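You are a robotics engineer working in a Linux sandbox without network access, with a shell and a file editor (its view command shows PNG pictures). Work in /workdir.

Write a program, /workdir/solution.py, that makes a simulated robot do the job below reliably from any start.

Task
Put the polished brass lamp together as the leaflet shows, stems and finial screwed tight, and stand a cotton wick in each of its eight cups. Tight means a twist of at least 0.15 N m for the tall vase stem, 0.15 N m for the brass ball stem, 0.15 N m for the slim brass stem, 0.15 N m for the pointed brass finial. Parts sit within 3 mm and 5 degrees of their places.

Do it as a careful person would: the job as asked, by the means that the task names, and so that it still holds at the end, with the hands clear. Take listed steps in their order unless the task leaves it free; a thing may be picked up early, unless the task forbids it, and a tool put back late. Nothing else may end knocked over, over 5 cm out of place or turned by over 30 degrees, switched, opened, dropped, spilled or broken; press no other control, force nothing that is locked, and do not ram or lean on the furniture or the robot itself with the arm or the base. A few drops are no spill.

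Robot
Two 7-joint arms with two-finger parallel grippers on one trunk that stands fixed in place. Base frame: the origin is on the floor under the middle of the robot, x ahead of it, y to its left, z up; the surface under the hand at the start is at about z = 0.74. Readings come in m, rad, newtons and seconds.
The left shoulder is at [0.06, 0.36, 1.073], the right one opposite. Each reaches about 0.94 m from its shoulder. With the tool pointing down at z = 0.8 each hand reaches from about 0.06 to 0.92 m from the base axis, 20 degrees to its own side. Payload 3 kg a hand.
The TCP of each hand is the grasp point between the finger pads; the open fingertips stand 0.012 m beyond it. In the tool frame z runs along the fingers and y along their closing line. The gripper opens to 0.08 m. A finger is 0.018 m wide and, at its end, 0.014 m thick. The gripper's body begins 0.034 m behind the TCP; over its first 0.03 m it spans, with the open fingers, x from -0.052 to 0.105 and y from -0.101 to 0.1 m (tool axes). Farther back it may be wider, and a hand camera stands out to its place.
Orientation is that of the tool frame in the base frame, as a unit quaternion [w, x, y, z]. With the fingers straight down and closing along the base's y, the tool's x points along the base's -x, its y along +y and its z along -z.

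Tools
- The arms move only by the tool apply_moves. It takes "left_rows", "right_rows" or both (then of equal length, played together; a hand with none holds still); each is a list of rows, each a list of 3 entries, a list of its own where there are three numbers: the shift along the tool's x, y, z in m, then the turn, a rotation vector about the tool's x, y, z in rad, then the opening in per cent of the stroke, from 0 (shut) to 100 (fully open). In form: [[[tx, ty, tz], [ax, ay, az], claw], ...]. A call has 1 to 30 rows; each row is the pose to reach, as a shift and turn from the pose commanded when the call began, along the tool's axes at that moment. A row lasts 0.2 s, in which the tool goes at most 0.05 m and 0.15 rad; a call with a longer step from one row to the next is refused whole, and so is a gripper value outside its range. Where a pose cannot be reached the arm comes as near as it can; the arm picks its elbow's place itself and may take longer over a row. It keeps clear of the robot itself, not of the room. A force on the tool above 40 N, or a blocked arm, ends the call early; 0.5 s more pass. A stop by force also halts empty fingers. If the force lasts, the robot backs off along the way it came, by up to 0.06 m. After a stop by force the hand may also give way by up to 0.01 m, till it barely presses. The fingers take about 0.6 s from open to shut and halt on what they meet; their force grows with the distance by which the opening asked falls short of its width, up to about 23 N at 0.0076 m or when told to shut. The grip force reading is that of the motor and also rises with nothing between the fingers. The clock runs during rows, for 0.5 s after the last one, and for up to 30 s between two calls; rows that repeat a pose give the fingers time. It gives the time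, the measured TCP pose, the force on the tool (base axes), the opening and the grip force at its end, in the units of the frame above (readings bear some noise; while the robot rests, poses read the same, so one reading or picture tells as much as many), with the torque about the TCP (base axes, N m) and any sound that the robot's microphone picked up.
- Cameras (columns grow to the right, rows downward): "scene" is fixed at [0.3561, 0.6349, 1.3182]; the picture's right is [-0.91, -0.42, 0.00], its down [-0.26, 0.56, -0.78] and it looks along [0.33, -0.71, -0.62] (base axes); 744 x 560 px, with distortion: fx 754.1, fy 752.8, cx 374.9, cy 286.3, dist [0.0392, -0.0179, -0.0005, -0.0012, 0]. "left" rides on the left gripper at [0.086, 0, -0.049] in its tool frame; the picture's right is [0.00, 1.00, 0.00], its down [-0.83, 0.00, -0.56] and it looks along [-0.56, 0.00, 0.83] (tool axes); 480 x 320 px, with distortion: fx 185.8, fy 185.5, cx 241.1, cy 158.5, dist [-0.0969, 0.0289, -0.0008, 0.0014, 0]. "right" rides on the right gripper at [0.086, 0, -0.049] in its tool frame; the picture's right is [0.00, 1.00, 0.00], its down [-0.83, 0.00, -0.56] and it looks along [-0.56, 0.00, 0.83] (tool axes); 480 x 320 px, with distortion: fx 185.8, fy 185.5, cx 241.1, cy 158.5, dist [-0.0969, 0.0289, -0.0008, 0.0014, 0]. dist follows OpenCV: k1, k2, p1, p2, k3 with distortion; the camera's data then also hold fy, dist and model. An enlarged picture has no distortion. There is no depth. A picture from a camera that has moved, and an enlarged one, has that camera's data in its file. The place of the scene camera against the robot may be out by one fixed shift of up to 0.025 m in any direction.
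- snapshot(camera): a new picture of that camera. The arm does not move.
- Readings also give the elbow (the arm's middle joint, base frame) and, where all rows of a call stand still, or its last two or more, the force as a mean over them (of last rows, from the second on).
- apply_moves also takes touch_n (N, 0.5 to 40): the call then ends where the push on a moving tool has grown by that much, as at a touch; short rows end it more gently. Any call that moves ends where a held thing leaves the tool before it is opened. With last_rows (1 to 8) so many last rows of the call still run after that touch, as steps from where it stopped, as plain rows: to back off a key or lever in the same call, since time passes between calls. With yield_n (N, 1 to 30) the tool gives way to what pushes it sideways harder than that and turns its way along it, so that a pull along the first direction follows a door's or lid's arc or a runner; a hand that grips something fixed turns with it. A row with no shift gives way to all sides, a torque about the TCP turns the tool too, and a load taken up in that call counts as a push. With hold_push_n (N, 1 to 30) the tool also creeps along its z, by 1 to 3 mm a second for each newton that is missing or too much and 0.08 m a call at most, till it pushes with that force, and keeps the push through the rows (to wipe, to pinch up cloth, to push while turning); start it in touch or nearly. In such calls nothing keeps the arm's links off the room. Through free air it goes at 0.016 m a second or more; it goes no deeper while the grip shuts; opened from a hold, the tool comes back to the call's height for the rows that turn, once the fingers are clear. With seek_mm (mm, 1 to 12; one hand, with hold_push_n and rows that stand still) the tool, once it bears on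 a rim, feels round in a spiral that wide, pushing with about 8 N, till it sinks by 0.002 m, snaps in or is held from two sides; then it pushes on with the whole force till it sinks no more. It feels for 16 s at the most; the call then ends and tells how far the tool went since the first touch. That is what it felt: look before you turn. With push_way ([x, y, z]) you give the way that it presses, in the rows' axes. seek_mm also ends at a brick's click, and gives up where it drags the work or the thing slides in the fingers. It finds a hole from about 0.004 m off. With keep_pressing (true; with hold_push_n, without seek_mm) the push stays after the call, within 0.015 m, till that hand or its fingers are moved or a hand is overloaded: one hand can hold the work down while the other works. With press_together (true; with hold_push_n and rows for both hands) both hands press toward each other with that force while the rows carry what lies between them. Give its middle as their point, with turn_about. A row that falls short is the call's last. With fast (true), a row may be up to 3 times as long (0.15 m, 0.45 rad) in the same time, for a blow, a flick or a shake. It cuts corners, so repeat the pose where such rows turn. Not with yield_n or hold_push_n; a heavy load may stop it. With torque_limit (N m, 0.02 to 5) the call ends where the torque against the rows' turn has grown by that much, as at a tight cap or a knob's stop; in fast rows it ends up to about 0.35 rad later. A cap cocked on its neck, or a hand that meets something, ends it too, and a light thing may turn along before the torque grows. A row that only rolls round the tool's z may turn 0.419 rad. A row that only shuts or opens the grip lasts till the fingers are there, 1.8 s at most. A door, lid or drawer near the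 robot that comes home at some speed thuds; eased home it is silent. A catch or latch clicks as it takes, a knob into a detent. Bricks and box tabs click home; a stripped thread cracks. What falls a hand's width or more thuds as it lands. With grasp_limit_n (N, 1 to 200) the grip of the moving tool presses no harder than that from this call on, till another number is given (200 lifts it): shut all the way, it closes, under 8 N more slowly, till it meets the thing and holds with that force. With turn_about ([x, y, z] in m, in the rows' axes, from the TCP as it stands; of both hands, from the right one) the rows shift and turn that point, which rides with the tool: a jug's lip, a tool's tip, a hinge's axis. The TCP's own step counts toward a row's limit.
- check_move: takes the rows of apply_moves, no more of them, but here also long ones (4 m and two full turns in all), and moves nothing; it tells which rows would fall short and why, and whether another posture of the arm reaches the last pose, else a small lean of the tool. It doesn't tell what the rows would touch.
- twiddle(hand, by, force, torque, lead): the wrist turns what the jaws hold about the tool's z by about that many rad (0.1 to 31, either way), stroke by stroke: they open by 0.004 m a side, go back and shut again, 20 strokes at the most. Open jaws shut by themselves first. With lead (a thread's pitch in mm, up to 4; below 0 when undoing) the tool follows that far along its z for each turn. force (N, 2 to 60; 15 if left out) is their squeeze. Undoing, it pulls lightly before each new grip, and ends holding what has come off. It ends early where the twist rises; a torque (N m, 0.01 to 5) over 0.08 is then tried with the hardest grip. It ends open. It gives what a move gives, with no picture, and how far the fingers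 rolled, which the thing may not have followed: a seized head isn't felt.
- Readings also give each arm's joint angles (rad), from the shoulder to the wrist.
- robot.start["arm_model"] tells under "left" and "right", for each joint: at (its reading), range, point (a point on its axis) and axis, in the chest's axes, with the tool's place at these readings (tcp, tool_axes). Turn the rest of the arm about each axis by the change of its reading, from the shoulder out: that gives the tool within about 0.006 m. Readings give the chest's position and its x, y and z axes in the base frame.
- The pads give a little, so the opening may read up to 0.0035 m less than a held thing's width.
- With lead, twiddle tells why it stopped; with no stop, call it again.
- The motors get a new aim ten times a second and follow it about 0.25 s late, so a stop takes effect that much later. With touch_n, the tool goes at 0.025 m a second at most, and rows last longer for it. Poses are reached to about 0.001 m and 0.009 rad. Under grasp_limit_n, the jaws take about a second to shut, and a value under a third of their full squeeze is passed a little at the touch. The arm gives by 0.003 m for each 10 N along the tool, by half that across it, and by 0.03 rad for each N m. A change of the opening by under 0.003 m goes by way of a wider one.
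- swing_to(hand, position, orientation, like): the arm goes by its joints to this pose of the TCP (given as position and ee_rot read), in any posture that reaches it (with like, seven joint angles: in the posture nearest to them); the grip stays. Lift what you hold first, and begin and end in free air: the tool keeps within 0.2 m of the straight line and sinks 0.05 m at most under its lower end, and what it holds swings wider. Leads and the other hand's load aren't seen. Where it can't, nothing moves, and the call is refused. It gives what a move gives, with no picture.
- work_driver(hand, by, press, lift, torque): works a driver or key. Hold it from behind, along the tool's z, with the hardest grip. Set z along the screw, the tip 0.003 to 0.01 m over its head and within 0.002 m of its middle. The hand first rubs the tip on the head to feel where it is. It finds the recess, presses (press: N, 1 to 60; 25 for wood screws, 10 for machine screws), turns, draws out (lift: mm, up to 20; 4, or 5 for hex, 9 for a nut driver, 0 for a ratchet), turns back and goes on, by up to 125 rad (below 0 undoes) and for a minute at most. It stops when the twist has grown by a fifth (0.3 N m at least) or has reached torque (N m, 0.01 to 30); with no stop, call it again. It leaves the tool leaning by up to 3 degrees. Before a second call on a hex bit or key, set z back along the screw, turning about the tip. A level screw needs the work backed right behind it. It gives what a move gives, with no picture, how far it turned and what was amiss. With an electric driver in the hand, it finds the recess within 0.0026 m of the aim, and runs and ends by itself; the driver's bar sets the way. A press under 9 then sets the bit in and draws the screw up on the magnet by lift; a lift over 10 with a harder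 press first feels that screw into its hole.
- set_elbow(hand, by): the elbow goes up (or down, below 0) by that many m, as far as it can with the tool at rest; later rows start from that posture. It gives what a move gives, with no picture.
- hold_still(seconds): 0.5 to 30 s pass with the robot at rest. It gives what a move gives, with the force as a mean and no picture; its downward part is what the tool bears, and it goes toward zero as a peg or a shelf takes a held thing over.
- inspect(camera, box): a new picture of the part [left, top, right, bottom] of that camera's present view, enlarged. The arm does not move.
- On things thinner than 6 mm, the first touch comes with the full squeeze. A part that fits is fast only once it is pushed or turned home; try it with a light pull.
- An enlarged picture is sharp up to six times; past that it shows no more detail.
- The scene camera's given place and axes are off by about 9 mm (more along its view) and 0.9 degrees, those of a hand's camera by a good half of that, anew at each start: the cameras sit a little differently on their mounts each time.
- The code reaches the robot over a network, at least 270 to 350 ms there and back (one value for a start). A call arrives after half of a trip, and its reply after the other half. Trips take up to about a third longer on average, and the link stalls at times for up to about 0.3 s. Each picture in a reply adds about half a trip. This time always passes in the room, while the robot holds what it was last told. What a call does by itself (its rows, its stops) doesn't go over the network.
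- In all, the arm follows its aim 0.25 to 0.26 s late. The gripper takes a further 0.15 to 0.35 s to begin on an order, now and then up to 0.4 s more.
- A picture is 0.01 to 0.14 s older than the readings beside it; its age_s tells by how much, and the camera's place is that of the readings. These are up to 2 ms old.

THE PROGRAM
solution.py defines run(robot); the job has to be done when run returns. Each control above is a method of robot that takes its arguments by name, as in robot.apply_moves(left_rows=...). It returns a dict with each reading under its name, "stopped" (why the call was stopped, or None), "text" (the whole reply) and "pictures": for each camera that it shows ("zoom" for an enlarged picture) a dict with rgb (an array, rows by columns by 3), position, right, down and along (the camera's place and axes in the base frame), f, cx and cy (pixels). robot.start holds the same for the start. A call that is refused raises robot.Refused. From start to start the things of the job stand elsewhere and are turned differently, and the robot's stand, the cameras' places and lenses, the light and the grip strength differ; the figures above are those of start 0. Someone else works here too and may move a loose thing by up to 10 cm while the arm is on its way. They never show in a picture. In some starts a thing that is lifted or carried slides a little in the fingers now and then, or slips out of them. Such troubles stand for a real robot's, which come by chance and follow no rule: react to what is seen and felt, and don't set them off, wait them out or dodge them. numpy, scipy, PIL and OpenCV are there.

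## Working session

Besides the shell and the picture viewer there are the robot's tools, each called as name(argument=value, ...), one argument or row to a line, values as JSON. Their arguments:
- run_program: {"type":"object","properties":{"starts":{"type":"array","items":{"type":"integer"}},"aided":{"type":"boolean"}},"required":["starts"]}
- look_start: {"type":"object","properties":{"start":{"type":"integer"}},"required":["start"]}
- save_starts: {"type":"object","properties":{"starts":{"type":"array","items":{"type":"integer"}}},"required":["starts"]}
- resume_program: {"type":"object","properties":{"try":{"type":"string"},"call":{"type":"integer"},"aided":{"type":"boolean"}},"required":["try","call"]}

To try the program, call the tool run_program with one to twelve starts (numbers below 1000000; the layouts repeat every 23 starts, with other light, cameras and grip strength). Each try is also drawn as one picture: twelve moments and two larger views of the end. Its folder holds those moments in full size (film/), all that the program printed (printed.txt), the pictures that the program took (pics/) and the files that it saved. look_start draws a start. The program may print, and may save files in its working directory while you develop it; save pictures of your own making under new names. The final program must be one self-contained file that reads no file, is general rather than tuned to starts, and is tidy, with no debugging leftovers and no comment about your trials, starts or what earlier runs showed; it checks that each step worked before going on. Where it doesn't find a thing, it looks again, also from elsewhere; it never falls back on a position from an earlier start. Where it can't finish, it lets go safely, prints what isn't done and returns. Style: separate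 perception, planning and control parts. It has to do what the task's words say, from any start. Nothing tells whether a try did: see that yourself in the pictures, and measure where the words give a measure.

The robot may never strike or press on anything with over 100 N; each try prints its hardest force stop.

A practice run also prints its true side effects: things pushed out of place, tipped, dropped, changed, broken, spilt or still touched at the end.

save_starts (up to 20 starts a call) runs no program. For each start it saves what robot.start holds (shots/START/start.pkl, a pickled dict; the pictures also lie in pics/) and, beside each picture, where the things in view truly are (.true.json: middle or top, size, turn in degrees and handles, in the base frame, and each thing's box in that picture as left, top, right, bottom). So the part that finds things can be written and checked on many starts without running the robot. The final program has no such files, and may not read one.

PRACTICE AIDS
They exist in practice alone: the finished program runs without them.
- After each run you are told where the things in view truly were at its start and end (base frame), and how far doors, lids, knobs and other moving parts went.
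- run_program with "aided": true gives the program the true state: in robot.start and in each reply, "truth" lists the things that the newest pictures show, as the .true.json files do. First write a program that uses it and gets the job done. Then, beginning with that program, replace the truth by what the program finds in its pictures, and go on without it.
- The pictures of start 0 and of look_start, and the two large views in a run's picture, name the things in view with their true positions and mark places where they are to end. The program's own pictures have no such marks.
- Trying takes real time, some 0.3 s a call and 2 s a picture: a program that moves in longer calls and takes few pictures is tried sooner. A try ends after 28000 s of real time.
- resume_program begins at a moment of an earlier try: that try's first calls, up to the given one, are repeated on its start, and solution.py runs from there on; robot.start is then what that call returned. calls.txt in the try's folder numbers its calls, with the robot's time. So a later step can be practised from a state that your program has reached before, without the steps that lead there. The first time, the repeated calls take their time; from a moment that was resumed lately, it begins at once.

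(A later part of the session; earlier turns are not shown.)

```bash
cd /workdir && cat src/j_*
```

```text
ARMS = {side: Arm(side) for side in SIDES}
YAWS = np.radians(np.arange(0, 360, 10))
HOVER = 0.11
NEAREST = 0.42


@dataclass
class Lamp:
    """The parts that are together so far, from the foot up, and the wick in each filled cup."""

    parts: list
    wicks: dict = field(default_factory=dict)

    @property
    def things(self):
        return self.parts + list(self.wicks.values())

    @property
    def seat(self):
        """Where the next part is to rest."""
        return self.parts[-1].pose.outward(UP * self.parts[-1].part.seat)

    @property
    def stem(self):
        """The part whose stud stands out at the top."""
        return next(thing for thing in self.parts[::-1] if thing.part is FOOT or thing.part.lead)

    @property
    def tip(self):
        return self.stem.ends[1]

    @property
    def dishes(self):
        return [thing for thing in self.parts if thing.part.cups]

    @property
    def empty_cups(self):
        """The cups that are due a wick, each as a dish and a number. The upper ones wait for the finial."""
        dishes = self.dishes if self.parts[-1].part is FINIAL else self.dishes[:1]
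        return [(dish, cup) for dish in dishes for cup in range(len(dish.part.cups)) if (dish, cup) not in self.wicks]

    def place(self, thing, pose):
        """Take over where one of the parts was seen. The whole lamp shifts with it, and wicks turn with their dish."""
        shift = (pose.at - thing.pose.at) * (1, 1, 0)
        if thing.part.cups:
            slip = wrap(pose.yaw - thing.pose.yaw, 2 * np.pi / len(thing.part.cups))
            thing.pose = upright(*thing.pose.at, thing.pose.yaw + slip)
        for other in self.parts:
            other.pose = other.pose.shifted(shift)
        for (dish, cup), wick in self.wicks.items():
            wick.pose = Pose(dish.floor_of(cup))

    def grown(self, count):
        """The lamp as it will be with so many parts."""
        lamp = Lamp(list(self.parts), dict(self.wicks))
        for part in BRASS_PARTS[len(lamp.parts):count]:
            lamp.parts.append(Thing(part, Pose(lamp.seat)))
        return lamp


@dataclass
class Spot:
    """A place where a part is taken or left: what is round it, and how the hand may work there.

    The yaws are turns about the part's own axis. Shunned are tool poses that have gone wrong before.
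    """

    pose: Pose
    space: Space
    shunned: list
    lift: float = HOVER
    yaws: np.ndarray = field(default_factory=lambda: YAWS)
    most_pitch: float = np.pi
    most_lean: float = 0.0
    twiddled: bool = False


@dataclass
class Hold:
    """A way to have a part between the fingers: its pose in the tool's frame before they shut, and after."""

    before: Pose
    after: Pose
    width: float
    pitch: float
    cost: float

    @property
    def gap(self):
        """The opening with which the fingers pass down beside the part."""
        return min(self.width + 0.014, FULL_OPENING)

    @property
    def thin(self):
        return self.width < 0.01


@dataclass
class Grasp:
    """A way to take a part: by which arm, with which hold, and at which tool pose."""

    arm: Arm
    hold: Hold
    pose: Pose
    cost: float


def hold_on(height, pad, pitch, roll=0.0):
    """A part's pose in the tool's frame, when the point at this height of its axis is at this place on the pads."""
    axes = hand_axes(0, pitch, roll)
    return Pose(UP * height - axes @ pad, axes).inverse()


@cache
def usual_holds(part):
    """Holds from above on a part that stands. The fingertips are as low at any pitch."""
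    holds = []
    for pitch in (0.0, 0.2, -0.2, 0.4, -0.4, 0.55, -0.6, 0.7, -0.75, 0.85, -0.9):
        rise = max(0.012 * (np.cos(pitch) - 1) + 0.009 * abs(np.sin(pitch)), 0)
        pose = hold_on(part.grip_height + rise, np.zeros(3), pitch)
        holds.append(Hold(pose, pose, part.grip_width, pitch, 1.2 * abs(pitch)))
    return holds


@cache
def tip_holds():
    """Holds on a wick's thin end, for cramped places. The wick straightens up between rolled fingers as they shut."""
    pad = UP * 7 * MM
    holds = [Hold(hold_on(0.028, pad, pitch, roll), hold_on(0.028, pad, pitch), 6 * MM, pitch,
                  1.0 + 0.4 * abs(pitch) + 0.4 * abs(roll))
             for pitch in (0.0, 0.15, -0.15, 0.3, -0.3, -0.5, -0.75, -1.0) for roll in (0.0, 0.3, -0.3, 0.5, -0.5)]
    return sorted(holds, key=lambda hold: hold.cost)


@cache
def side_holds(part):
    """Holds across a part that lies, from which the hand can stand it up."""
    holds = []
    for height, extra in [(part.balance + 3 * MM, 0.0)] + [(0.026, 0.5)] * (part is WICK):
        width = part.width_between(height - 7 * MM, height + 7 * MM)
        for pitch, side, depth in itertools.product((0.8, 0.95, 1.1, 1.25, 1.4, 1.57), (1, -1), (4 * MM, 8 * MM)):
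            pose = hold_on(height, UP * depth, side * pitch)
            holds.append(Hold(pose, pose, width, side * pitch, extra + 30 * depth))
    return sorted(holds, key=lambda hold: hold.cost)


def stance(arm, spot, held, gap):
    """The best tool pose at which a part that is held so is on this spot, and its cost, which may be endless."""
    poses = [spot.pose @ Pose(np.zeros(3), axes) @ held.inverse() for axes in turn(np.outer(spot.yaws, UP))]
    lifts = np.linspace(0, spot.lift, 2 + int(spot.lift / 0.035))
    spare = np.min([arm.ease([pose.shifted(UP * lift) for pose in poses]) for lift in lifts[[0, -1]]], axis=0)
    for lift in lifts:
        left = np.flatnonzero(spare > 0)
        if len(left):
            spare[left] = np.minimum(spare[left], spot.space.room(arm, [poses[i].shifted(UP * lift) for i in left], gap))
    if spot.twiddled:
        spare = ndimage.minimum_filter1d(spare, 11, mode="wrap")
    turned = np.array([wrap(Pose(pose.at, pose.axes @ FINGERS_DOWN).yaw - arm.bearing(pose.at)) for pose in poses])
    tightness = 40 * np.maximum(0.02 - spare, 0) + 150 * np.maximum(2 * spot.space.give - spare, 0)
    costs = np.where(spare > 0, tightness + 0.08 * abs(turned), np.inf)
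    at, axes = stacked(poses)
    for other, pose in spot.shunned:
        if other is arm:
            alike = np.linalg.norm(at - pose.at, axis=1) / 0.03 + np.linalg.norm(axes - pose.axes, axis=(1, 2)) / 0.8
            costs += np.maximum(1 - alike, 0)
    return costs.min() + 0.3 * apart(spot.pose.at, arm.shoulder), poses[costs.argmin()]


def footing(arm, part, spot, held, gap):
    """Like a stance, but where the hand can't get low enough, the part may be left leaning to rock upright.

    Gives the cost, the tool pose and the hold that an upright part in its place would have.
    """
    for lean in np.arange(0, spot.most_lean + 1e-6, 0.09):
        axes = turn([0, -lean * np.sign(held.axes[0, 2]) * -1, 0]) @ held.axes
        meant = Pose(held.at - axes[:, 2] * part.base_radius * np.sin(lean), axes)
        cost, pose = stance(arm, spot, meant, gap)
        if cost < np.inf:
            return cost + 4 * lean, pose, meant
    return np.inf, None, None


def find_grasp(part, source, target=None, holds=None):
    """The best way to take a part from one spot so that the same grip sets it on another, or None."""
    best = None
    for hold, arm in itertools.product(holds or usual_holds(part), ARMS.values()):
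        if (best and best.cost < hold.cost + 0.4) or (target and abs(hold.pitch) > target.most_pitch):
            continue
        cost, pose = stance(arm, source, hold.before, hold.gap)
        cost += hold.cost
        if target and cost < (best.cost if best else np.inf):
            cost += footing(arm, part, target, hold.after, hold.gap)[0]
        if cost < (best.cost if best else np.inf):
            best = Grasp(arm, hold, pose, cost)
    return best


@dataclass
class Bench:
    """All that is known of the table, and the choices that follow from it."""

    clutter: Clutter
    loose: list = field(default_factory=list)
    lamp: Lamp = field(default_factory=lambda: Lamp([]))
    extent: np.ndarray = None
    shunned: list = field(default_factory=list)

    @property
    def things(self):
        return self.loose + self.lamp.things

    @property
    def missing(self):
        """The parts of which it is not known where they are."""
        parts = list(ALL_PARTS)
        for thing in self.things:
            parts.remove(thing.part)
        return parts

    def forget(self, thing):
        self.loose = [other for other in self.loose if other is not thing]
        self.lamp.wicks = {cup: wick for cup, wick in self.lamp.wicks.items() if wick is not thing}

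    def space(self, without=(), snug=()):
        return Space(self.clutter, [thing for thing in self.things if thing not in (*without, *snug)], tuple(snug))

    def hiding(self, thing):
        """The models that may hide a thing from a hand's camera."""
        return [other.model for other in self.things
                if other is not thing and apart(other.middle, thing.middle) < other.part.radius + 0.07
                and other.ends[:, 2].max() > thing.pose.at[2] + 3 * MM]

    def spot_of(self, thing):
        """The spot where a thing is. A dish is taken with the camera between two cups, what lies with level fingers."""
        under = [dish for dish in self.things
                 if any(np.linalg.norm(dish.floor_of(cup) - thing.pose.at) < 0.02 for cup in range(len(dish.part.cups)))]
        spot = Spot(thing.pose, self.space(snug=[thing, *under]), self.shunned, 0.05 if thing.part is FOOT else HOVER)
        if thing.fallen:
            spot.yaws = np.arctan2(thing.pose.axes[2, 1], thing.pose.axes[2, 0]) + np.array([0, np.pi])
        elif thing.part.cups:
            sector = 2 * np.pi / len(thing.part.cups)
            spot.yaws = YAWS[abs(wrap(YAWS, sector)) < sector / 2 - 0.43]
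        return spot

    def spot_for(self, thing, base):
        """The spot on the table where a thing would stand at this base."""
        part = thing.part
        return Spot(Pose(base), self.space([thing], [Thing(part, Pose(base))]), self.shunned,
                    0.05 if part is FOOT else HOVER,
                    most_lean=0.72 * np.arctan2(part.base_radius, part.balance) if part.balance else 0.0)

    def seat_for(self, thing):
        """The spot on the lamp's top for its next part. A cup of the upper dish goes over one of the lower."""
        seat, part = self.lamp.seat, thing.part
        space = self.space([thing], [self.lamp.parts[-1], self.lamp.stem, Thing(part, Pose(seat))])
        yaws = self.lamp.dishes[0].pose.yaw + np.arange(15) * 2 * np.pi / 15 if part is DISH3 else YAWS
        return Spot(Pose(seat), space, self.shunned, self.lamp.tip[2] - seat[2] + 0.04, yaws, 0.0,
                    twiddled=bool(part.lead))

    def cup_for(self, thing, dish, cup):
        """The spot for a wick in one of a dish's cups."""
        pose = Pose(dish.floor_of(cup))
        return Spot(pose, self.space([thing], [dish, Thing(WICK, pose)]), self.shunned, 0.05, most_pitch=0.8)

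    def ahead(self, part, lamp):
        """The bench as it will be when this part's turn comes, if the lamp is built where this one stands."""
        count = len(BRASS_PARTS) if part is WICK else BRASS_PARTS.index(part)
        gone = BRASS_PARTS[:BRASS_PARTS.index(SLIM) if part is WICK else count]
        return replace(self, loose=[thing for thing in self.loose if thing.part not in gone], lamp=lamp.grown(count))

    def handy(self, thing, lamp, base=None):
        """Tell whether one easy grip will bring a thing to the lamp, from where it is or from this base."""
        later = self.ahead(thing.part, lamp)
        source = later.spot_of(thing) if base is None else later.spot_for(thing, base)
        if source.pose.tilt > 0.3 or apart(source.pose.at, lamp.seat) < FOOT.radius + thing.part.radius + 0.012:
            return False
        grasp = find_grasp(thing.part, source)
        if grasp is None or grasp.cost > (1.3 if base is None else 0.9):
            return False
        targets = ([later.cup_for(thing, later.lamp.dishes[1], cup) for cup in range(len(DISH3.cups))]
                   if thing.part is WICK else [later.seat_for(thing)])
        return sum(find_grasp(thing.part, source, target) is not None for target in targets) > len(targets) / 2

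    def bare_places(self, radius):
        """Places among the lamp's parts where the table is bare of clutter within this radius."""
        places = area_grid(0.01, TABLE_Z).reshape(-1, 3)
        hull = Delaunay(np.r_[self.extent, np.minimum(self.extent, (NEAREST, np.inf))])
        places = places[hull.find_simplex(places[:, :2]) >= 0]
        return places[self.clutter.bare_within(places) > radius + 0.012]

    def choose_site(self):
        """Where to build the lamp: within both arms' reach, clear of the clutter and near to where the foot is."""
        foot = self.lamp.parts[0].pose.at
        places = np.r_[[foot], self.bare_places(FOOT.radius)]
        reach = np.max([apart(places, arm.shoulder) for arm in ARMS.values()], axis=0)
        headroom = np.min([self.clutter.distance(places + UP * height) for height in (0.13, 0.2, 0.28)], axis=0)
        excess = np.maximum([reach - 0.695, abs(places[:, 1]) - 0.09, 0.5 - places[:, 0], 0.125 - headroom], 0).sum(0)
        cost = 8 * apart(places, foot) + 80 * excess
        cost[1:] += 1.5
        for thing in self.loose:
            in_the_way = apart(places, thing.pose.at) < FOOT.radius + thing.part.radius + 0.014
            shaded = np.full(len(places), thing.part not in BRASS_PARTS[:6])
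            for arm in ARMS.values():
                wrist = thing.pose.at + 0.09 * unit(on_table(arm.shoulder) - thing.pose.at)
                if apart(thing.pose.at, arm.shoulder) < 0.78:
                    shaded &= np.minimum(apart(places, thing.pose.at), apart(places, wrist) - 0.04) < 0.14
            cost += np.maximum(in_the_way * (3 if thing.part.cups else 1.2), shaded)
        return places[cost.argmin()]

    def parking_places(self, thing, site, arms=tuple(ARMS.values())):
        """Free places to stand a thing on, off the lamp's site and within these arms' reach, the nearest first."""
        places = self.bare_places(thing.part.radius + 0.01)
        for other in self.loose + self.lamp.parts[:1]:
            if other is not thing:
                radius = other.part.height / 2 if other.fallen else other.part.radius
                places = places[apart(places, other.middle) > thing.part.radius + radius + 0.03]
        reach = np.min([apart(places, arm.shoulder) for arm in arms], axis=0)
        cost = apart(places, thing.pose.at) + 4 * np.maximum(reach - 0.68, 0)
        if thing.part is not FOOT:
            cost += 4 * np.maximum(0.22 - apart(places, site), 0)
        chosen = []
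        for place in places[np.argsort(cost)]:
            if len(chosen) < 30 and all(apart(place, other) > 0.04 for other in chosen):
                chosen.append(place)
        return chosen

    def ways_to_lift(self, thing, give=0.0):
        """The spot where a thing is, and those of its holds with which it can be taken there, the easiest first."""
        source = self.spot_of(thing)
        source.space.give = give
        holds = side_holds(thing.part) if thing.fallen else usual_holds(thing.part)
        grasp = find_grasp(thing.part, source, holds=holds)
        if thing.part is WICK and not thing.fallen and (grasp is None or grasp.cost > 1.8):
            holds, source.yaws = holds + tip_holds(), np.radians(np.arange(0, 360, 5))
        elif grasp and not thing.fallen:
            return source, holds
        grasps = sorted(filter(None, (find_grasp(thing.part, source, holds=[hold]) for hold in holds)),
                        key=lambda grasp: grasp.cost)
        return source, [grasp.hold for grasp in grasps if thing.fallen or grasp.cost < grasps[0].cost + 0.4]

    def plan_shift(self, thing, site, suits, give=0.0):
        """A grasp and a spot that bring a thing to a place that suits, or None."""
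        source, holds = self.ways_to_lift(thing, give)
        for place in self.parking_places(thing, site) if holds else ():
            target = self.spot_for(thing, place)
            grasp = find_grasp(thing.part, source, target, holds)
            if grasp and suits(place):
                return grasp, target
        return None

    def blockers(self, thing):
        """The fewest of a thing's nearest neighbours that have to go so that it can be taken."""
        near = sorted((other for other in self.loose if other is not thing and apart(other.middle, thing.middle) < 0.2),
                      key=lambda other: apart(other.middle, thing.middle) - other.part.radius)
        for gone in [[other] for other in near[:3]] + [near[:2], near[:4]]:
            if gone and replace(self, loose=[other for other in self.loose if other not in gone]).ways_to_lift(thing)[1]:
                return gone
        return []

    def vantages(self, thing, count):
        """Pairs of an arm and a tool pose from which a thing shows well, each from another side."""
        space, options = self.space(), []
        for arm, offset in itertools.product(ARMS.values(), ((-0.03, 0.13), (0.06, 0.16), (-0.14, 0.13), (-0.17, 0.06))):
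            poses = [Pose(thing.middle - axes @ (offset[0], 0, offset[1]), axes) for axes in map(hand_axes, YAWS[::3])]
            for pose, ease, room in zip(poses, arm.ease(poses), space.room(arm, poses, FULL_OPENING)):
                if ease > 0.01 and room > 0.015:
                    eye = pose.outward(EYE)
                    cost = 30 * max(0.012 - space.sees(eye, thing), 0) + np.linalg.norm(eye - thing.middle)
                    options.append((cost + 0.1 * apart(pose.at, arm.shoulder), eye, arm, pose))
        chosen = []
        for _, eye, arm, pose in sorted(options, key=lambda option: option[0]):
            if len(chosen) < count and all(np.linalg.norm(eye - other.outward(EYE)) > 0.12 for _, other in chosen):
                chosen.append((arm, pose))
        return chosen


def posts(arm, yaw=0.0, offset=0.0):
    """Tool poses from which one hand looks over its half of the table."""
    poses = []
    for row, x in enumerate((0.42, 0.55, 0.68, 0.79)):
        for y in (0.12, 0.3, 0.48)[::-1 if row % 2 == 0 else 1]:
            poses.append(Pose(np.array([x + offset, arm.sign * (y - offset), 1.08]), hand_axes(yaw * arm.sign)))
    return [pose for pose, ease in zip(poses, arm.ease(poses)) if ease > 0]


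def all_posts(yaw=0.0, offset=0.0):
    return [(arm, pose) for arm in ARMS.values() for pose in posts(arm, yaw, offset)]


def calibration_posts(arm):
    """Tool poses above all clutter that differ much in their turn, so that a camera's mount shows."""
    tour = ((0.5, 0.25, 0.0, 0.4), (0.62, 0.2, -1.3, 0.0), (0.62, 0.12, -1.3, 0.35), (0.58, 0.06, 0.0, 0.0),
            (0.62, 0.0, 1.2, 0.0), (0.62, 0.1, 0.3, -0.35))
    return [Pose(np.array([x, arm.sign * y, 1.08]), hand_axes(arm.sign * yaw, pitch)) for x, y, yaw, pitch in tour]
```

```bash
cd /workdir && cat src/m_* src/p_* src/r_* src/s_*
```

```text
# --------------------------------------------------------------------------
# Control
# --------------------------------------------------------------------------

class Stopped(Trouble):
    """A move ended early, for a reason that was not asked for."""


class Hand:
    """One arm with its gripper and camera.

    Rows count from the commanded pose, which no reading gives, so the hand keeps an estimate of it: its aim.
    """

    def __init__(self, robot, side, readings):
        self.robot, self.side, self.readings = robot, side, readings
        self.arm = ARMS[side]
        self.camera = Camera()
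        self.aim = self.pose
        self.doubt = MM
        self.opening = min(self.width, FULL_OPENING)
        self.load = self.held = None
        self.lens = robot.snapshot(camera=side)["pictures"][side]
        self.lens_place = self.pose.inverse() @ View(self.lens, self.camera).stated

    def reading(self, name):
        return self.readings[f"{self.side}_{name}"]

    @property
    def pose(self):
        w, x, y, z = self.reading("ee_rot")
        return Pose(np.array(self.reading("position"), float), Rotation.from_quat([x, y, z, w]).as_matrix())

    @property
    def width(self):
        return self.reading("grip_width")

    def note(self, reply):
        self.readings.update({name: value for name, value in reply.items() if name != "pictures"})
        return reply

    def settle_aim(self, travel, scatter):
        """Draw the aim toward the measured pose, the more so the farther the hand has gone unchecked."""
        self.doubt = np.hypot(self.doubt, 0.1 * MM + 0.004 * travel)
        error = self.pose.at - self.aim.at
        twist = Rotation.from_matrix(self.pose.axes @ self.aim.axes.T).as_rotvec()
        if np.linalg.norm(error) > 5 * MM or np.linalg.norm(twist) > 0.03:
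            return self.take_aim()
        gain = self.doubt ** 2 / (self.doubt ** 2 + scatter ** 2)
        self.aim = Pose(self.aim.at + gain * error, turn(0.2 * twist) @ self.aim.axes)
        self.doubt *= np.sqrt(1 - gain)

    def take_aim(self):
        self.aim, self.doubt = self.pose, MM

    def play(self, poses, **options):
        """Run one call through these poses, a row to each."""
        rows = []
        for pose in poses:
            step = self.aim.inverse() @ pose
            rows.append([step.at.tolist(), Rotation.from_matrix(step.axes).as_rotvec().tolist(),
                         float(np.clip(100 * self.opening / FULL_OPENING, 0, 100))])
        start = self.aim
        reply = self.note(self.robot.apply_moves(**{f"{self.side}_rows": rows}, **options))
        way = poses[-1].at - start.at
        travel = np.linalg.norm(way)
        if "hold_push_n" in options or (reply["stopped"] and "touch_n" not in options):
            self.take_aim()
        elif reply["stopped"]:
            self.aim = start.shifted(unit(way) * ((self.pose.at - start.at) @ unit(way)))
        else:
            self.aim = poses[-1]
            self.settle_aim(travel, 0.6 * MM if travel < 0.1 else 1.5 * MM)
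        return reply["stopped"]

    def move(self, *goals, pace=0.04):
        """Go through these poses in free air, easing in and out of each leg, and come to rest."""
        legs = []
        for start, goal in zip((self.aim, *goals), goals):
            legs += self.arm.legs(start, goal, pace)
        legs[-1] += [goals[-1]] * 2
        while legs:
            poses = legs.pop(0)
            while legs and len(poses) + len(legs[0]) <= MAX_ROWS:
                poses = poses + legs.pop(0)
            stopped = self.play(poses)
            if stopped:
                raise Stopped(stopped)
        if np.linalg.norm(self.pose.at - goals[-1].at) > 0.012:
            raise Stopped("the hand fell short")

    def travel(self, goal, space, pace=0.04):
        """Go to this pose by a free way, and put the elbow up if it has strayed."""
        load = load_balls(self.load.part, self.held) if self.load else None
        self.move(*space.route(self.arm, self.aim, goal, max(self.opening, self.width), load), pace=pace)
        elbow = self.arm.joints(*stacked([self.pose]))[1][0]
        if np.linalg.norm(elbow - self.reading("elbow")) > 0.08:
            self.note(self.robot.set_elbow(hand=self.side, by=float(elbow[2] - self.reading("elbow")[2])))

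    def feel(self, goal, force, step=4 * MM):
        """Go slowly to this pose. Tells whether the hand met something on the way."""
        count = int(np.clip(np.ceil(np.linalg.norm(goal.at - self.aim.at) / step), 1, MAX_ROWS))
        stopped = self.play(self.arm.between(self.aim, goal, np.arange(1, count + 1) / count), touch_n=force)
        if stopped and "as much as was asked" not in stopped:
            raise Stopped(stopped)
        return bool(stopped)

    def grip(self, opening, **options):
        self.opening = opening
        self.play([self.aim], **options)
        self.doubt = MM

    def twiddle(self, **options):
        reply = self.note(self.robot.twiddle(hand=self.side, **options))
        self.opening = self.width
        self.take_aim()
        return reply

    def fingers(self):
        return Fingers(self.pose, self.width + 2 * MM, self.camera.margin)

    def tool_in(self, view):
        """Where the tool was when this picture was taken."""
        return view.stated @ self.lens_place.inverse()

    def look(self):
        """Take the whole picture."""
        return View(self.robot.snapshot(camera=self.side)["pictures"][self.side], self.camera, [self.fingers()])

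    def preview(self, pose=None):
        """The view that the camera would have with the hand at this pose."""
        pose = pose or self.pose
        view = View(self.lens, self.camera, [replace(self.fingers(), tool=pose)])
        view.stated = pose @ self.lens_place
        return view

    def zoom(self, points, margin):
        """Take an enlarged picture of these points, with a margin in metres round them."""
        view = self.preview()
        points = np.reshape(points, (-1, 3))
        pixels = view.project(points)
        pad = margin * view.scale(points.mean(0))
        low, high = pixels.min(0) - pad, pixels.max(0) + pad
        half = view.size / 2 * np.clip(((high - low) / view.size).max(), 1 / 6.5, 1)
        middle = np.clip((low + high) / 2, half, view.size - half)
        box = [int(round(edge)) for edge in (*(middle - half), *(middle + half))]
        return View(self.robot.inspect(camera=self.side, box=box)["pictures"]["zoom"], self.camera, [self.fingers()])

    def zoom_on(self, things, margin):
        corners = [thing.pose.outward(solid.rings(8).reshape(-1, 3)) for thing in things for solid in thing.part.solids]
        return self.zoom(np.concatenate(corners), margin)



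class Scout:
    """Takes the hands' cameras round the table and keeps the bench up to date. One hand rests while the other works."""

    def __init__(self, hands, bench):
        self.hands, self.bench = hands, bench
        self.sightings, self.boards = [], []

    def rest(self, hand):
        if np.linalg.norm(hand.aim.at - hand.arm.rest.at) > 0.01:
            hand.travel(hand.arm.rest, self.bench.space())

    def call(self, arm):
        """Send the other hand to its rest, and give this arm's hand."""
        for hand in self.hands.values():
            if hand.arm is not arm:
                self.rest(hand)
        return self.hands[arm.side]

    def visit(self, stops):
        """Go to each of these pairs of an arm and a tool pose that can be got to. Yields its number and the hand."""
        for number, (arm, pose) in enumerate(stops):
            space = self.bench.space()
            if arm.ease([pose])[0] > 0 and space.room(arm, [pose], FULL_OPENING)[0] > 0.01:
                hand = self.call(arm)
                hand.opening = FULL_OPENING
                try:
                    hand.travel(pose, space)
                except NoWay:
                    continue
                yield number, hand

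    def sweep(self, stops):
        return [hand.look() for _, hand in self.visit(stops)]

    def calibrate_from_afar(self, things):
        """Learn the cameras' mounts from enlarged pictures of the largest parts."""
        marks = sorted((replace(thing) for thing in things if thing.part not in (COLLAR, RING)),
                       key=lambda thing: -thing.part.radius)
        for _, hand in self.visit([(arm, pose) for arm in list(ARMS.values())[::-1] for pose in calibration_posts(arm)]):
            view = hand.preview()
            seen = [mark for mark in marks if clearest([view], mark.pose.at, 1, 30)
                    and np.linalg.norm(mark.pose.at - view.pose.at) < 0.56]
            self.sightings += [(hand.zoom_on([mark], 0.02), mark) for mark in seen[:2]]
        calibrate(self.sightings)

    def examine(self, guesses, stops):
        """Take an enlarged picture of each spot from the post that shows it best, and test what it may be."""
        space = self.bench.space()
        stops = [(arm, pose) for arm, pose in stops if space.room(arm, [pose], FULL_OPENING)[0] > 0.01]
        previews = [self.hands[arm.side].preview(pose) for arm, pose in stops]
        chosen = []
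        for things in guesses:
            costs = [np.linalg.norm(view.pose.at - things[0].middle)
                     + 30 * max(0.012 - space.sees(view.pose.at, things[0]), 0)
                     + (not clearest([view], things[0].pose.at, 1)) for view in previews]
            chosen.append(int(np.argmin(costs)))
        wanted = sorted(set(chosen))
        results = []
        for number, hand in self.visit([stops[i] for i in wanted]):
            for things in (things for things, post in zip(guesses, chosen) if post == wanted[number]):
                view = hand.zoom_on(things, 0.02)
                results.append([recognise(thing, view) for thing in things])
        return results

    def identify(self, views, stops, parts, allowed):
        """Find as many of these parts as can be, at places that are allowed."""
        kinds = [part for part in BRASS_PARTS if part in parts]
        guesses = [[thing for score, thing in options[:3] if score > options[0][0] - 0.2]
                   for options in guess_brass(views, kinds) if allowed(options[0][1].pose.at)]
        count = parts.count(WICK)
        brass = [things[0] for things in guesses]
        spots = wick_spots(views, lambda spot: allowed(spot) and not covered(spot, brass)) if count else []
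        results = self.examine(guesses + [[Thing(WICK, Pose(spot))] for spot in spots[:count]], stops)
        if len(surest_wicks(results, count)) < count:
            results += self.examine([[Thing(WICK, Pose(spot))] for spot in spots[count:count + 6]], stops)
        brass = share_out([options for options in results if options[0][1].part is not WICK], 0.45)
        return [thing for _, thing in brass] + surest_wicks(results, count)

    def search(self, parts, stops, views=None):
        """Look for these parts where no known thing stands. Gives those that are still missing."""
        known = self.bench.loose + self.bench.lamp.things
        views = views or self.sweep(stops)
        for view in views:
            view.blockers = [*view.blockers, *self.boards]
        found = self.identify(views, stops, parts, lambda place: not covered(place, known)
                              and not any(board.heights(place) for board in self.boards))
        self.bench.loose += found
        missing = list(parts)
        for thing in found:
            missing.remove(thing.part)
        return missing

    def survey(self):
        """Calibrate the cameras, map the clutter and find all parts."""
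        for hand in self.hands.values():
            hand.move(Pose(on_table(hand.aim.at) + UP * (hand.arm.rest.at[2] - TABLE_Z), hand.aim.axes))
        stops = all_posts()
        views = self.sweep(stops)
        for hand in self.hands.values():
            hand.camera.learn_grey([view for view in views if view.camera is hand.camera])
        self.calibrate_from_afar([thing for _, thing in share_out(guess_brass(views, BRASS_PARTS), 0.5)])
        points = stereo_points(views)
        self.boards = find_boards(points[points[:, 2] > TABLE_Z + 0.115])
        self.bench.clutter = Clutter.mapped(points[points[:, 2] > TABLE_Z + 0.115], [])
        missing = self.search([*BRASS_PARTS] + [WICK] * 8, stops, views)
        for yaw, offset in ((-0.7, 0.05), (0.7, -0.03)):
            if missing:
                missing = self.search(missing, all_posts(yaw, offset))
        if FOOT in missing:
            raise Trouble("the lamp foot was not found")
        self.bench.clutter = Clutter.mapped(points, self.bench.loose)
        self.bench.extent = np.array([thing.pose.at[:2] for thing in self.bench.loose])
        self.bench.lamp.parts = [thing for thing in self.bench.loose if thing.part is FOOT]
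        self.bench.loose.remove(self.bench.lamp.parts[0])


class Lost(Trouble):
    """A thing is not where it was thought to be."""


class Shifted(Trouble):
    """A thing was found off its place, so that the plan for it no longer holds."""


class HoleSearch:
    """A belief about where a stud truly is, which each miss with the bore narrows down."""

    def __init__(self, centre, capture):
        steps = np.arange(-3, 3.01, 0.2) * MM
        offsets = np.array([(x, y, 0) for x in steps for y in steps])
        spread = np.linalg.norm(offsets, axis=1)
        self.places, self.capture = centre + offsets, capture
        self.belief = np.exp(-0.5 * (spread / (0.45 * MM)) ** 2) + 0.03 * np.exp(-0.5 * (spread / (1.3 * MM)) ** 2)

    def catches(self, aims):
        return np.exp(-(apart(aims[..., None, :], self.places) / self.capture) ** 3)

    def best(self):
        return self.places[(self.catches(self.places) @ self.belief).argmax()]

    def missed(self, aim):
        self.belief *= 1 - 0.85 * self.catches(aim)


class Worker:
    """The skills of a hand with one part: taking it, standing it, putting it on the stud and screwing it."""

    TORQUE = 0.25

    def __init__(self, hand, bench):
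        self.hand, self.bench = hand, bench

    def around(self, thing):
        """The models that may hide this thing from the hand's camera."""
        near = [other for other in self.bench.loose + self.bench.lamp.things
                if other is not thing and apart(other.pose.at, thing.pose.at) < other.part.radius + 0.07
                and other.pose.at[2] + other.part.height > thing.pose.at[2] + 3 * MM]
        return [other.model for other in near]

    def sight(self, thing, reach):
        """Look closely at a thing and correct its pose. Gives the picture."""
        self.follow_load()
        view = self.hand.zoom_on([thing], reach + 5 * MM)
        self.follow_load(view)
        pose, support = locate(thing, view, reach, self.around(thing))
        note("sight", thing, pose, support)
        if support < 0.45:
            raise Lost(f"the {thing.part.name} is not where it was")
        thing.pose = pose
        return view

    def follow_load(self, view=None):
        hand = self.hand
        if hand.load:
            hand.load.pose = (hand.tool_in(view) if view else hand.pose) @ hand.held

    def take(self, thing, grasp, lift=HOVER):
        """Pick up a thing that stands, looking at it again on the way down."""
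        hand, part, planned = self.hand, thing.part, thing.pose.at

        def over(height):
            return grasp.pose.shifted(thing.pose.at - planned + UP * height)

        hand.opening = jaw_gap(part)
        hand.travel(over(HOVER), self.bench.space())
        views = [self.sight(thing, 0.02)]
        if apart(thing.pose.at, planned) > 6 * MM:
            raise Shifted(f"the {part.name} has moved")
        hand.move(over(0.036), pace=0.025)
        views.append(self.sight(thing, 4 * MM))
        pose, _ = fit(thing.model, views, STANDING, 2 * MM, self.around(thing))
        note("both", thing, pose, _)
        if abs(pose.at[2] - thing.pose.at[2]) > 2 * MM:
            thing.pose = Pose(pose.at, thing.pose.axes)
        if hand.feel(over(0), 6) and hand.pose.at[2] > over(3 * MM).at[2]:
            hand.move(over(HOVER), pace=0.02)
            raise Lost(f"the fingers met something on their way to the {part.name}")
        hand.grip(0, grasp_limit_n=8 if part is WICK else 200)
        if not -4.5 * MM < hand.width - part.grip_width < 3 * MM:
            hand.grip(jaw_gap(part))
            hand.move(over(HOVER), pace=0.02)
            raise Lost(f"the fingers did not shut on the {part.name}")
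        view = hand.zoom_on([thing], 6 * MM)
        pose, support = fit(thing.model, [view], SLIDING, 2 * MM, self.around(thing))
        note("gripped", thing, pose, support)
        thing.pose = pose if support > 0.35 else thing.pose
        hand.load, hand.held = thing, hand.tool_in(view).inverse() @ thing.pose
        note("held", thing, hand.held, support)
        hand.move(hand.aim.shifted(UP * 0.008), pace=0.004)
        hand.move(hand.aim.shifted(UP * (lift - 0.008)), pace=0.02)

    def check_hold(self):
        """See whether the part has slid in the fingers, and note how it sits now. Tells whether it has."""
        hand, thing = self.hand, self.hand.load
        self.follow_load()
        view = hand.zoom_on([thing], 0.012)
        self.follow_load(view)
        pose, support, before = refit_held(thing, hand.tool_in(view), view)
        shift = np.linalg.norm(pose.at - thing.pose.at)
        note("hold", thing, pose, support, before, shift, hand.tool_in(view).inverse() @ pose)
        if max(support, before) < 0.3:
            raise Lost(f"the {thing.part.name} can't be made out in the fingers")
        slid = shift > 0.7 * MM and support > before + 0.1
        if slid:
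            thing.pose, hand.held = pose, hand.tool_in(view).inverse() @ pose
        return slid

    def carry_to(self, spot, aside=0.0):
        """Carry the part to over this spot. Gives the turn with which it is to stand there."""
        hand, thing = self.hand, self.hand.load
        for _ in range(3):
            cost, pose = stance(hand.arm, thing.part, spot, hand.held)
            if cost == np.inf:
                raise NoWay(f"the {thing.part.name} can't be set down as it is held")
            hand.travel(pose.shifted(UP * spot.lift - aside * pose.axes[:, 0]), self.bench.space([thing]), 0.025)
            yaw = (pose @ hand.held).yaw
            if not self.check_hold():
                break
        return yaw

    def tool_for(self, base, yaw):
        return upright(*base, yaw) @ self.hand.held.inverse()

    def base_now(self):
        return (self.hand.pose @ self.hand.held).at

    def let_go(self, lift):
        """Open the fingers and rise clear of the part."""
        hand = self.hand
        self.follow_load()
        hand.grip(jaw_gap(hand.load.part))
        hand.load = None
        hand.move(hand.aim.shifted(UP * lift), pace=0.015)

    def stand(self, spot):
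        """Set the part down on the table."""
        hand, thing = self.hand, self.hand.load
        yaw = self.carry_to(spot)
        hand.move(self.tool_for(spot.base + UP * 0.009, yaw), pace=0.02)
        if thing.part is WICK:
            hand.feel(self.tool_for(spot.base + UP * 0.3 * MM, yaw), 3, 1.5 * MM)
        elif not hand.feel(self.tool_for(spot.base - UP * 0.008, yaw), 5, 1.5 * MM):
            raise Trouble(f"the {thing.part.name} found no ground")
        self.let_go(0.07)
        thing.pose = upright(*thing.pose.at[:2], spot.base[2], thing.pose.yaw)
        self.sight(thing, 6 * MM)

    def sight_lamp(self, top):
        """Look closely at this part of the lamp, and correct the whole lamp's place by it."""
        before = top.pose
        try:
            view = self.sight(top, 8 * MM)
            shift, turned = top.pose.at - before.at, top.pose.axes
        finally:
            top.pose = before
        self.bench.lamp.move(Pose(shift))
        top.pose = Pose(top.pose.at, turned)
        if np.linalg.norm(shift) > 5 * MM:
            raise Shifted("the lamp has moved")
        return view

    def stud_place(self):
        """Where the tip of the lamp's stud is."""
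        lamp = self.bench.lamp
        view = self.sight_lamp(lamp.parts[-1])
        if lamp.stem is not lamp.parts[-1]:
            pose, _ = fit(lamp.stem.model, [view], SLIDING[:2] * 0.06, MM, self.around(lamp.stem))
            note("stud", lamp.stem, pose, _)
            lamp.move(Pose(pose.at - lamp.stem.pose.at))
        return lamp.tip

    def hover(self, base, yaw, tolerance):
        """Come down to hold the part at this place, and do it again till the arm's own error is small."""
        correction = np.zeros(3)
        for _ in range(4):
            self.hand.move(*(self.tool_for(base + correction + UP * rise, yaw) for rise in (5 * MM, 0)), pace=0.008)
            error = (self.base_now() - base) * (1, 1, 0)
            note("hover", error)
            if np.linalg.norm(error) < tolerance:
                break
            correction -= 0.8 * error

    def thread_on(self, spot):
        """Lower the part over the lamp's stud till it rests."""
        hand, part = self.hand, self.hand.load.part
        yaw = self.carry_to(spot, 0.03 if part.cups else 0.0)
        tip = self.stud_place()
        stud_radius = self.bench.lamp.stem.part.solids[0].outline[-3, 0]
        search = HoleSearch(tip, 0.3 * stud_radius)
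        hand.move(self.tool_for(tip + UP * 0.025, yaw), pace=0.015)
        for _ in range(14):
            self.hover(search.best() + UP * 2 * MM, yaw, 0.5 * search.capture)
            blocked = hand.feel(hand.aim.shifted(-UP * 6 * MM), 2.5, 0.8 * MM)
            note("peck", blocked, self.base_now() - tip)
            if not blocked or self.base_now()[2] < tip[2] - 2.5 * MM:
                break
            search.missed(self.base_now())
            hand.move(hand.aim.shifted(UP * 4 * MM), pace=0.004)
            self.check_hold()
        else:
            raise Trouble(f"the {part.name} does not go over the stud")
        rest = self.bench.lamp.seat[2] + (5 * MM if part.lead else 0)
        hand.feel(hand.aim.shifted(UP * (rest - 3 * MM - self.base_now()[2])), 8, 2 * MM)
        note("rest", self.base_now() - tip, self.base_now()[2] - rest)

    def screw(self, thing):
        """Turn a part that sits on the stud till it is tight."""
        hand, part = self.hand, thing.part
        hand.opening = part.grip_width + 8 * MM
        hand.load = None
        hand.grip(hand.opening)
        for _ in range(4):
            reply = hand.twiddle(by=31, force=15, torque=self.TORQUE, lead=part.lead)
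            if "torque asked" in (reply["stopped"] or ""):
                return
        raise Trouble(f"the {part.name} does not come tight")

    def mount(self, spot):
        """Put the part on the lamp, screw it tight if it has a thread, and see that it sits."""
        thing, lamp = self.hand.load, self.bench.lamp
        self.thread_on(spot)
        self.follow_load()
        if thing.part.lead:
            self.screw(thing)
            self.hand.grip(jaw_gap(thing.part))
            self.hand.move(self.hand.aim.shifted(UP * 0.045), pace=0.015)
        else:
            self.let_go(0.06)
        seat = lamp.seat
        thing.pose = upright(*seat, thing.pose.yaw)
        self.bench.loose.remove(thing)
        lamp.parts.append(thing)
        self.sight(thing, 4 * MM)
        thing.pose = Pose(seat, thing.pose.axes)

    def set_wick(self, spot, dish, index):
        """Stand the wick in a cup."""
        hand, thing, lamp = self.hand, self.hand.load, self.bench.lamp
        yaw = self.carry_to(spot)
        self.sight_lamp(dish)
        floor = dish.pose.outward(dish.part.cups[index])
        self.hover(floor + UP * 0.009, yaw, 0.7 * MM)
        hand.feel(hand.aim.shifted(UP * (floor[2] + 1.0 * MM - self.base_now()[2])), 3, 1.5 * MM)
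        note("cup", self.base_now() - floor)
        self.let_go(0.045)
        thing.pose = Pose(floor)
        self.bench.loose.remove(thing)
        lamp.wicks.append(thing)
        self.sight(thing, 4 * MM)


class Job:
    def __init__(self, robot):
        readings = dict(robot.start)
        self.hands = {side: Hand(robot, side, readings) for side in SIDES}
        self.bench = Bench(Clutter())
        self.scout = Scout(self.hands, self.bench)
        self.vetted = set()
        self.site = None

    def worker(self, arm):
        return Worker(self.scout.call(arm), self.bench)

    def shift(self, thing, grasp, target):
        worker = self.worker(grasp.arm)
        note("SHIFT", thing, grasp.pitch, target.base)
        worker.take(thing, grasp, target.lift)
        worker.stand(target)

    def make_handy(self, thing, lamp):
        plan = None if self.bench.handy(thing, lamp) else self.bench.plan_shift(thing, lamp)
        if plan:
            self.shift(thing, *plan)
        self.vetted.add(thing)

    def settle_foot(self):
        foot = self.bench.lamp.parts[0]
        if apart(self.site, foot.pose.at) > 5 * MM:
            target = self.bench.spot_of(foot, self.site)
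            self.shift(foot, find_grasp(FOOT, self.bench.spot_of(foot), target), target)
        self.site = None

    def add_part(self, part):
        thing = next(thing for thing in self.bench.loose if thing.part is part)
        target = self.bench.seat_for(part, [thing])
        grasp = find_grasp(part, self.bench.spot_of(thing), target)
        note("PART", thing, grasp.arm.side, grasp.cost)
        worker = self.worker(grasp.arm)
        worker.take(thing, grasp)
        worker.mount(target)

    def add_wick(self, dish, index):
        for thing in sorted(self.bench.loose, key=lambda thing: apart(thing.pose.at, dish.pose.at)):
            if thing.part is WICK:
                target = self.bench.cup_for(dish, index, [thing])
                grasp = find_grasp(WICK, self.bench.spot_of(thing), target)
                if grasp:
                    break
        note("WICK", thing, grasp.arm.side, grasp.pitch, grasp.cost)
        worker = self.worker(grasp.arm)
        worker.take(thing, grasp)
        worker.set_wick(target, dish, index)

    def step(self):
        bench, lamp = self.bench, self.bench.lamp
        for thing in sorted(bench.loose, key=lambda thing: apart(thing.pose.at, lamp.seat)):
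            if thing not in self.vetted:
                return self.make_handy(thing, lamp if self.site is None else Lamp([Thing(FOOT, Pose(self.site))]))
        if self.site is not None:
            return self.settle_foot()
        top = lamp.parts[-1]
        if top.part is DISH5 and len(lamp.wicks) < 5:
            return self.add_wick(top, len(lamp.wicks))
        if top.part is FINIAL:
            return self.add_wick(lamp.parts[-2], len(lamp.wicks) - 5)
        return self.add_part(BRASS_PARTS[len(lamp.parts)])

    def prepare(self):
        self.scout.survey()
        self.site = self.bench.choose_site()

    def build(self):
        troubles = 0
        while len(self.bench.lamp.wicks) < 8 and troubles < 5:
            try:
                self.step()
            except Shifted as trouble:
                note("RETRY", trouble)
                troubles += 1
        for hand in self.hands.values():
            self.scout.rest(hand)


def run(robot):
    job = Job(robot)
    job.prepare()
    job.build()
```

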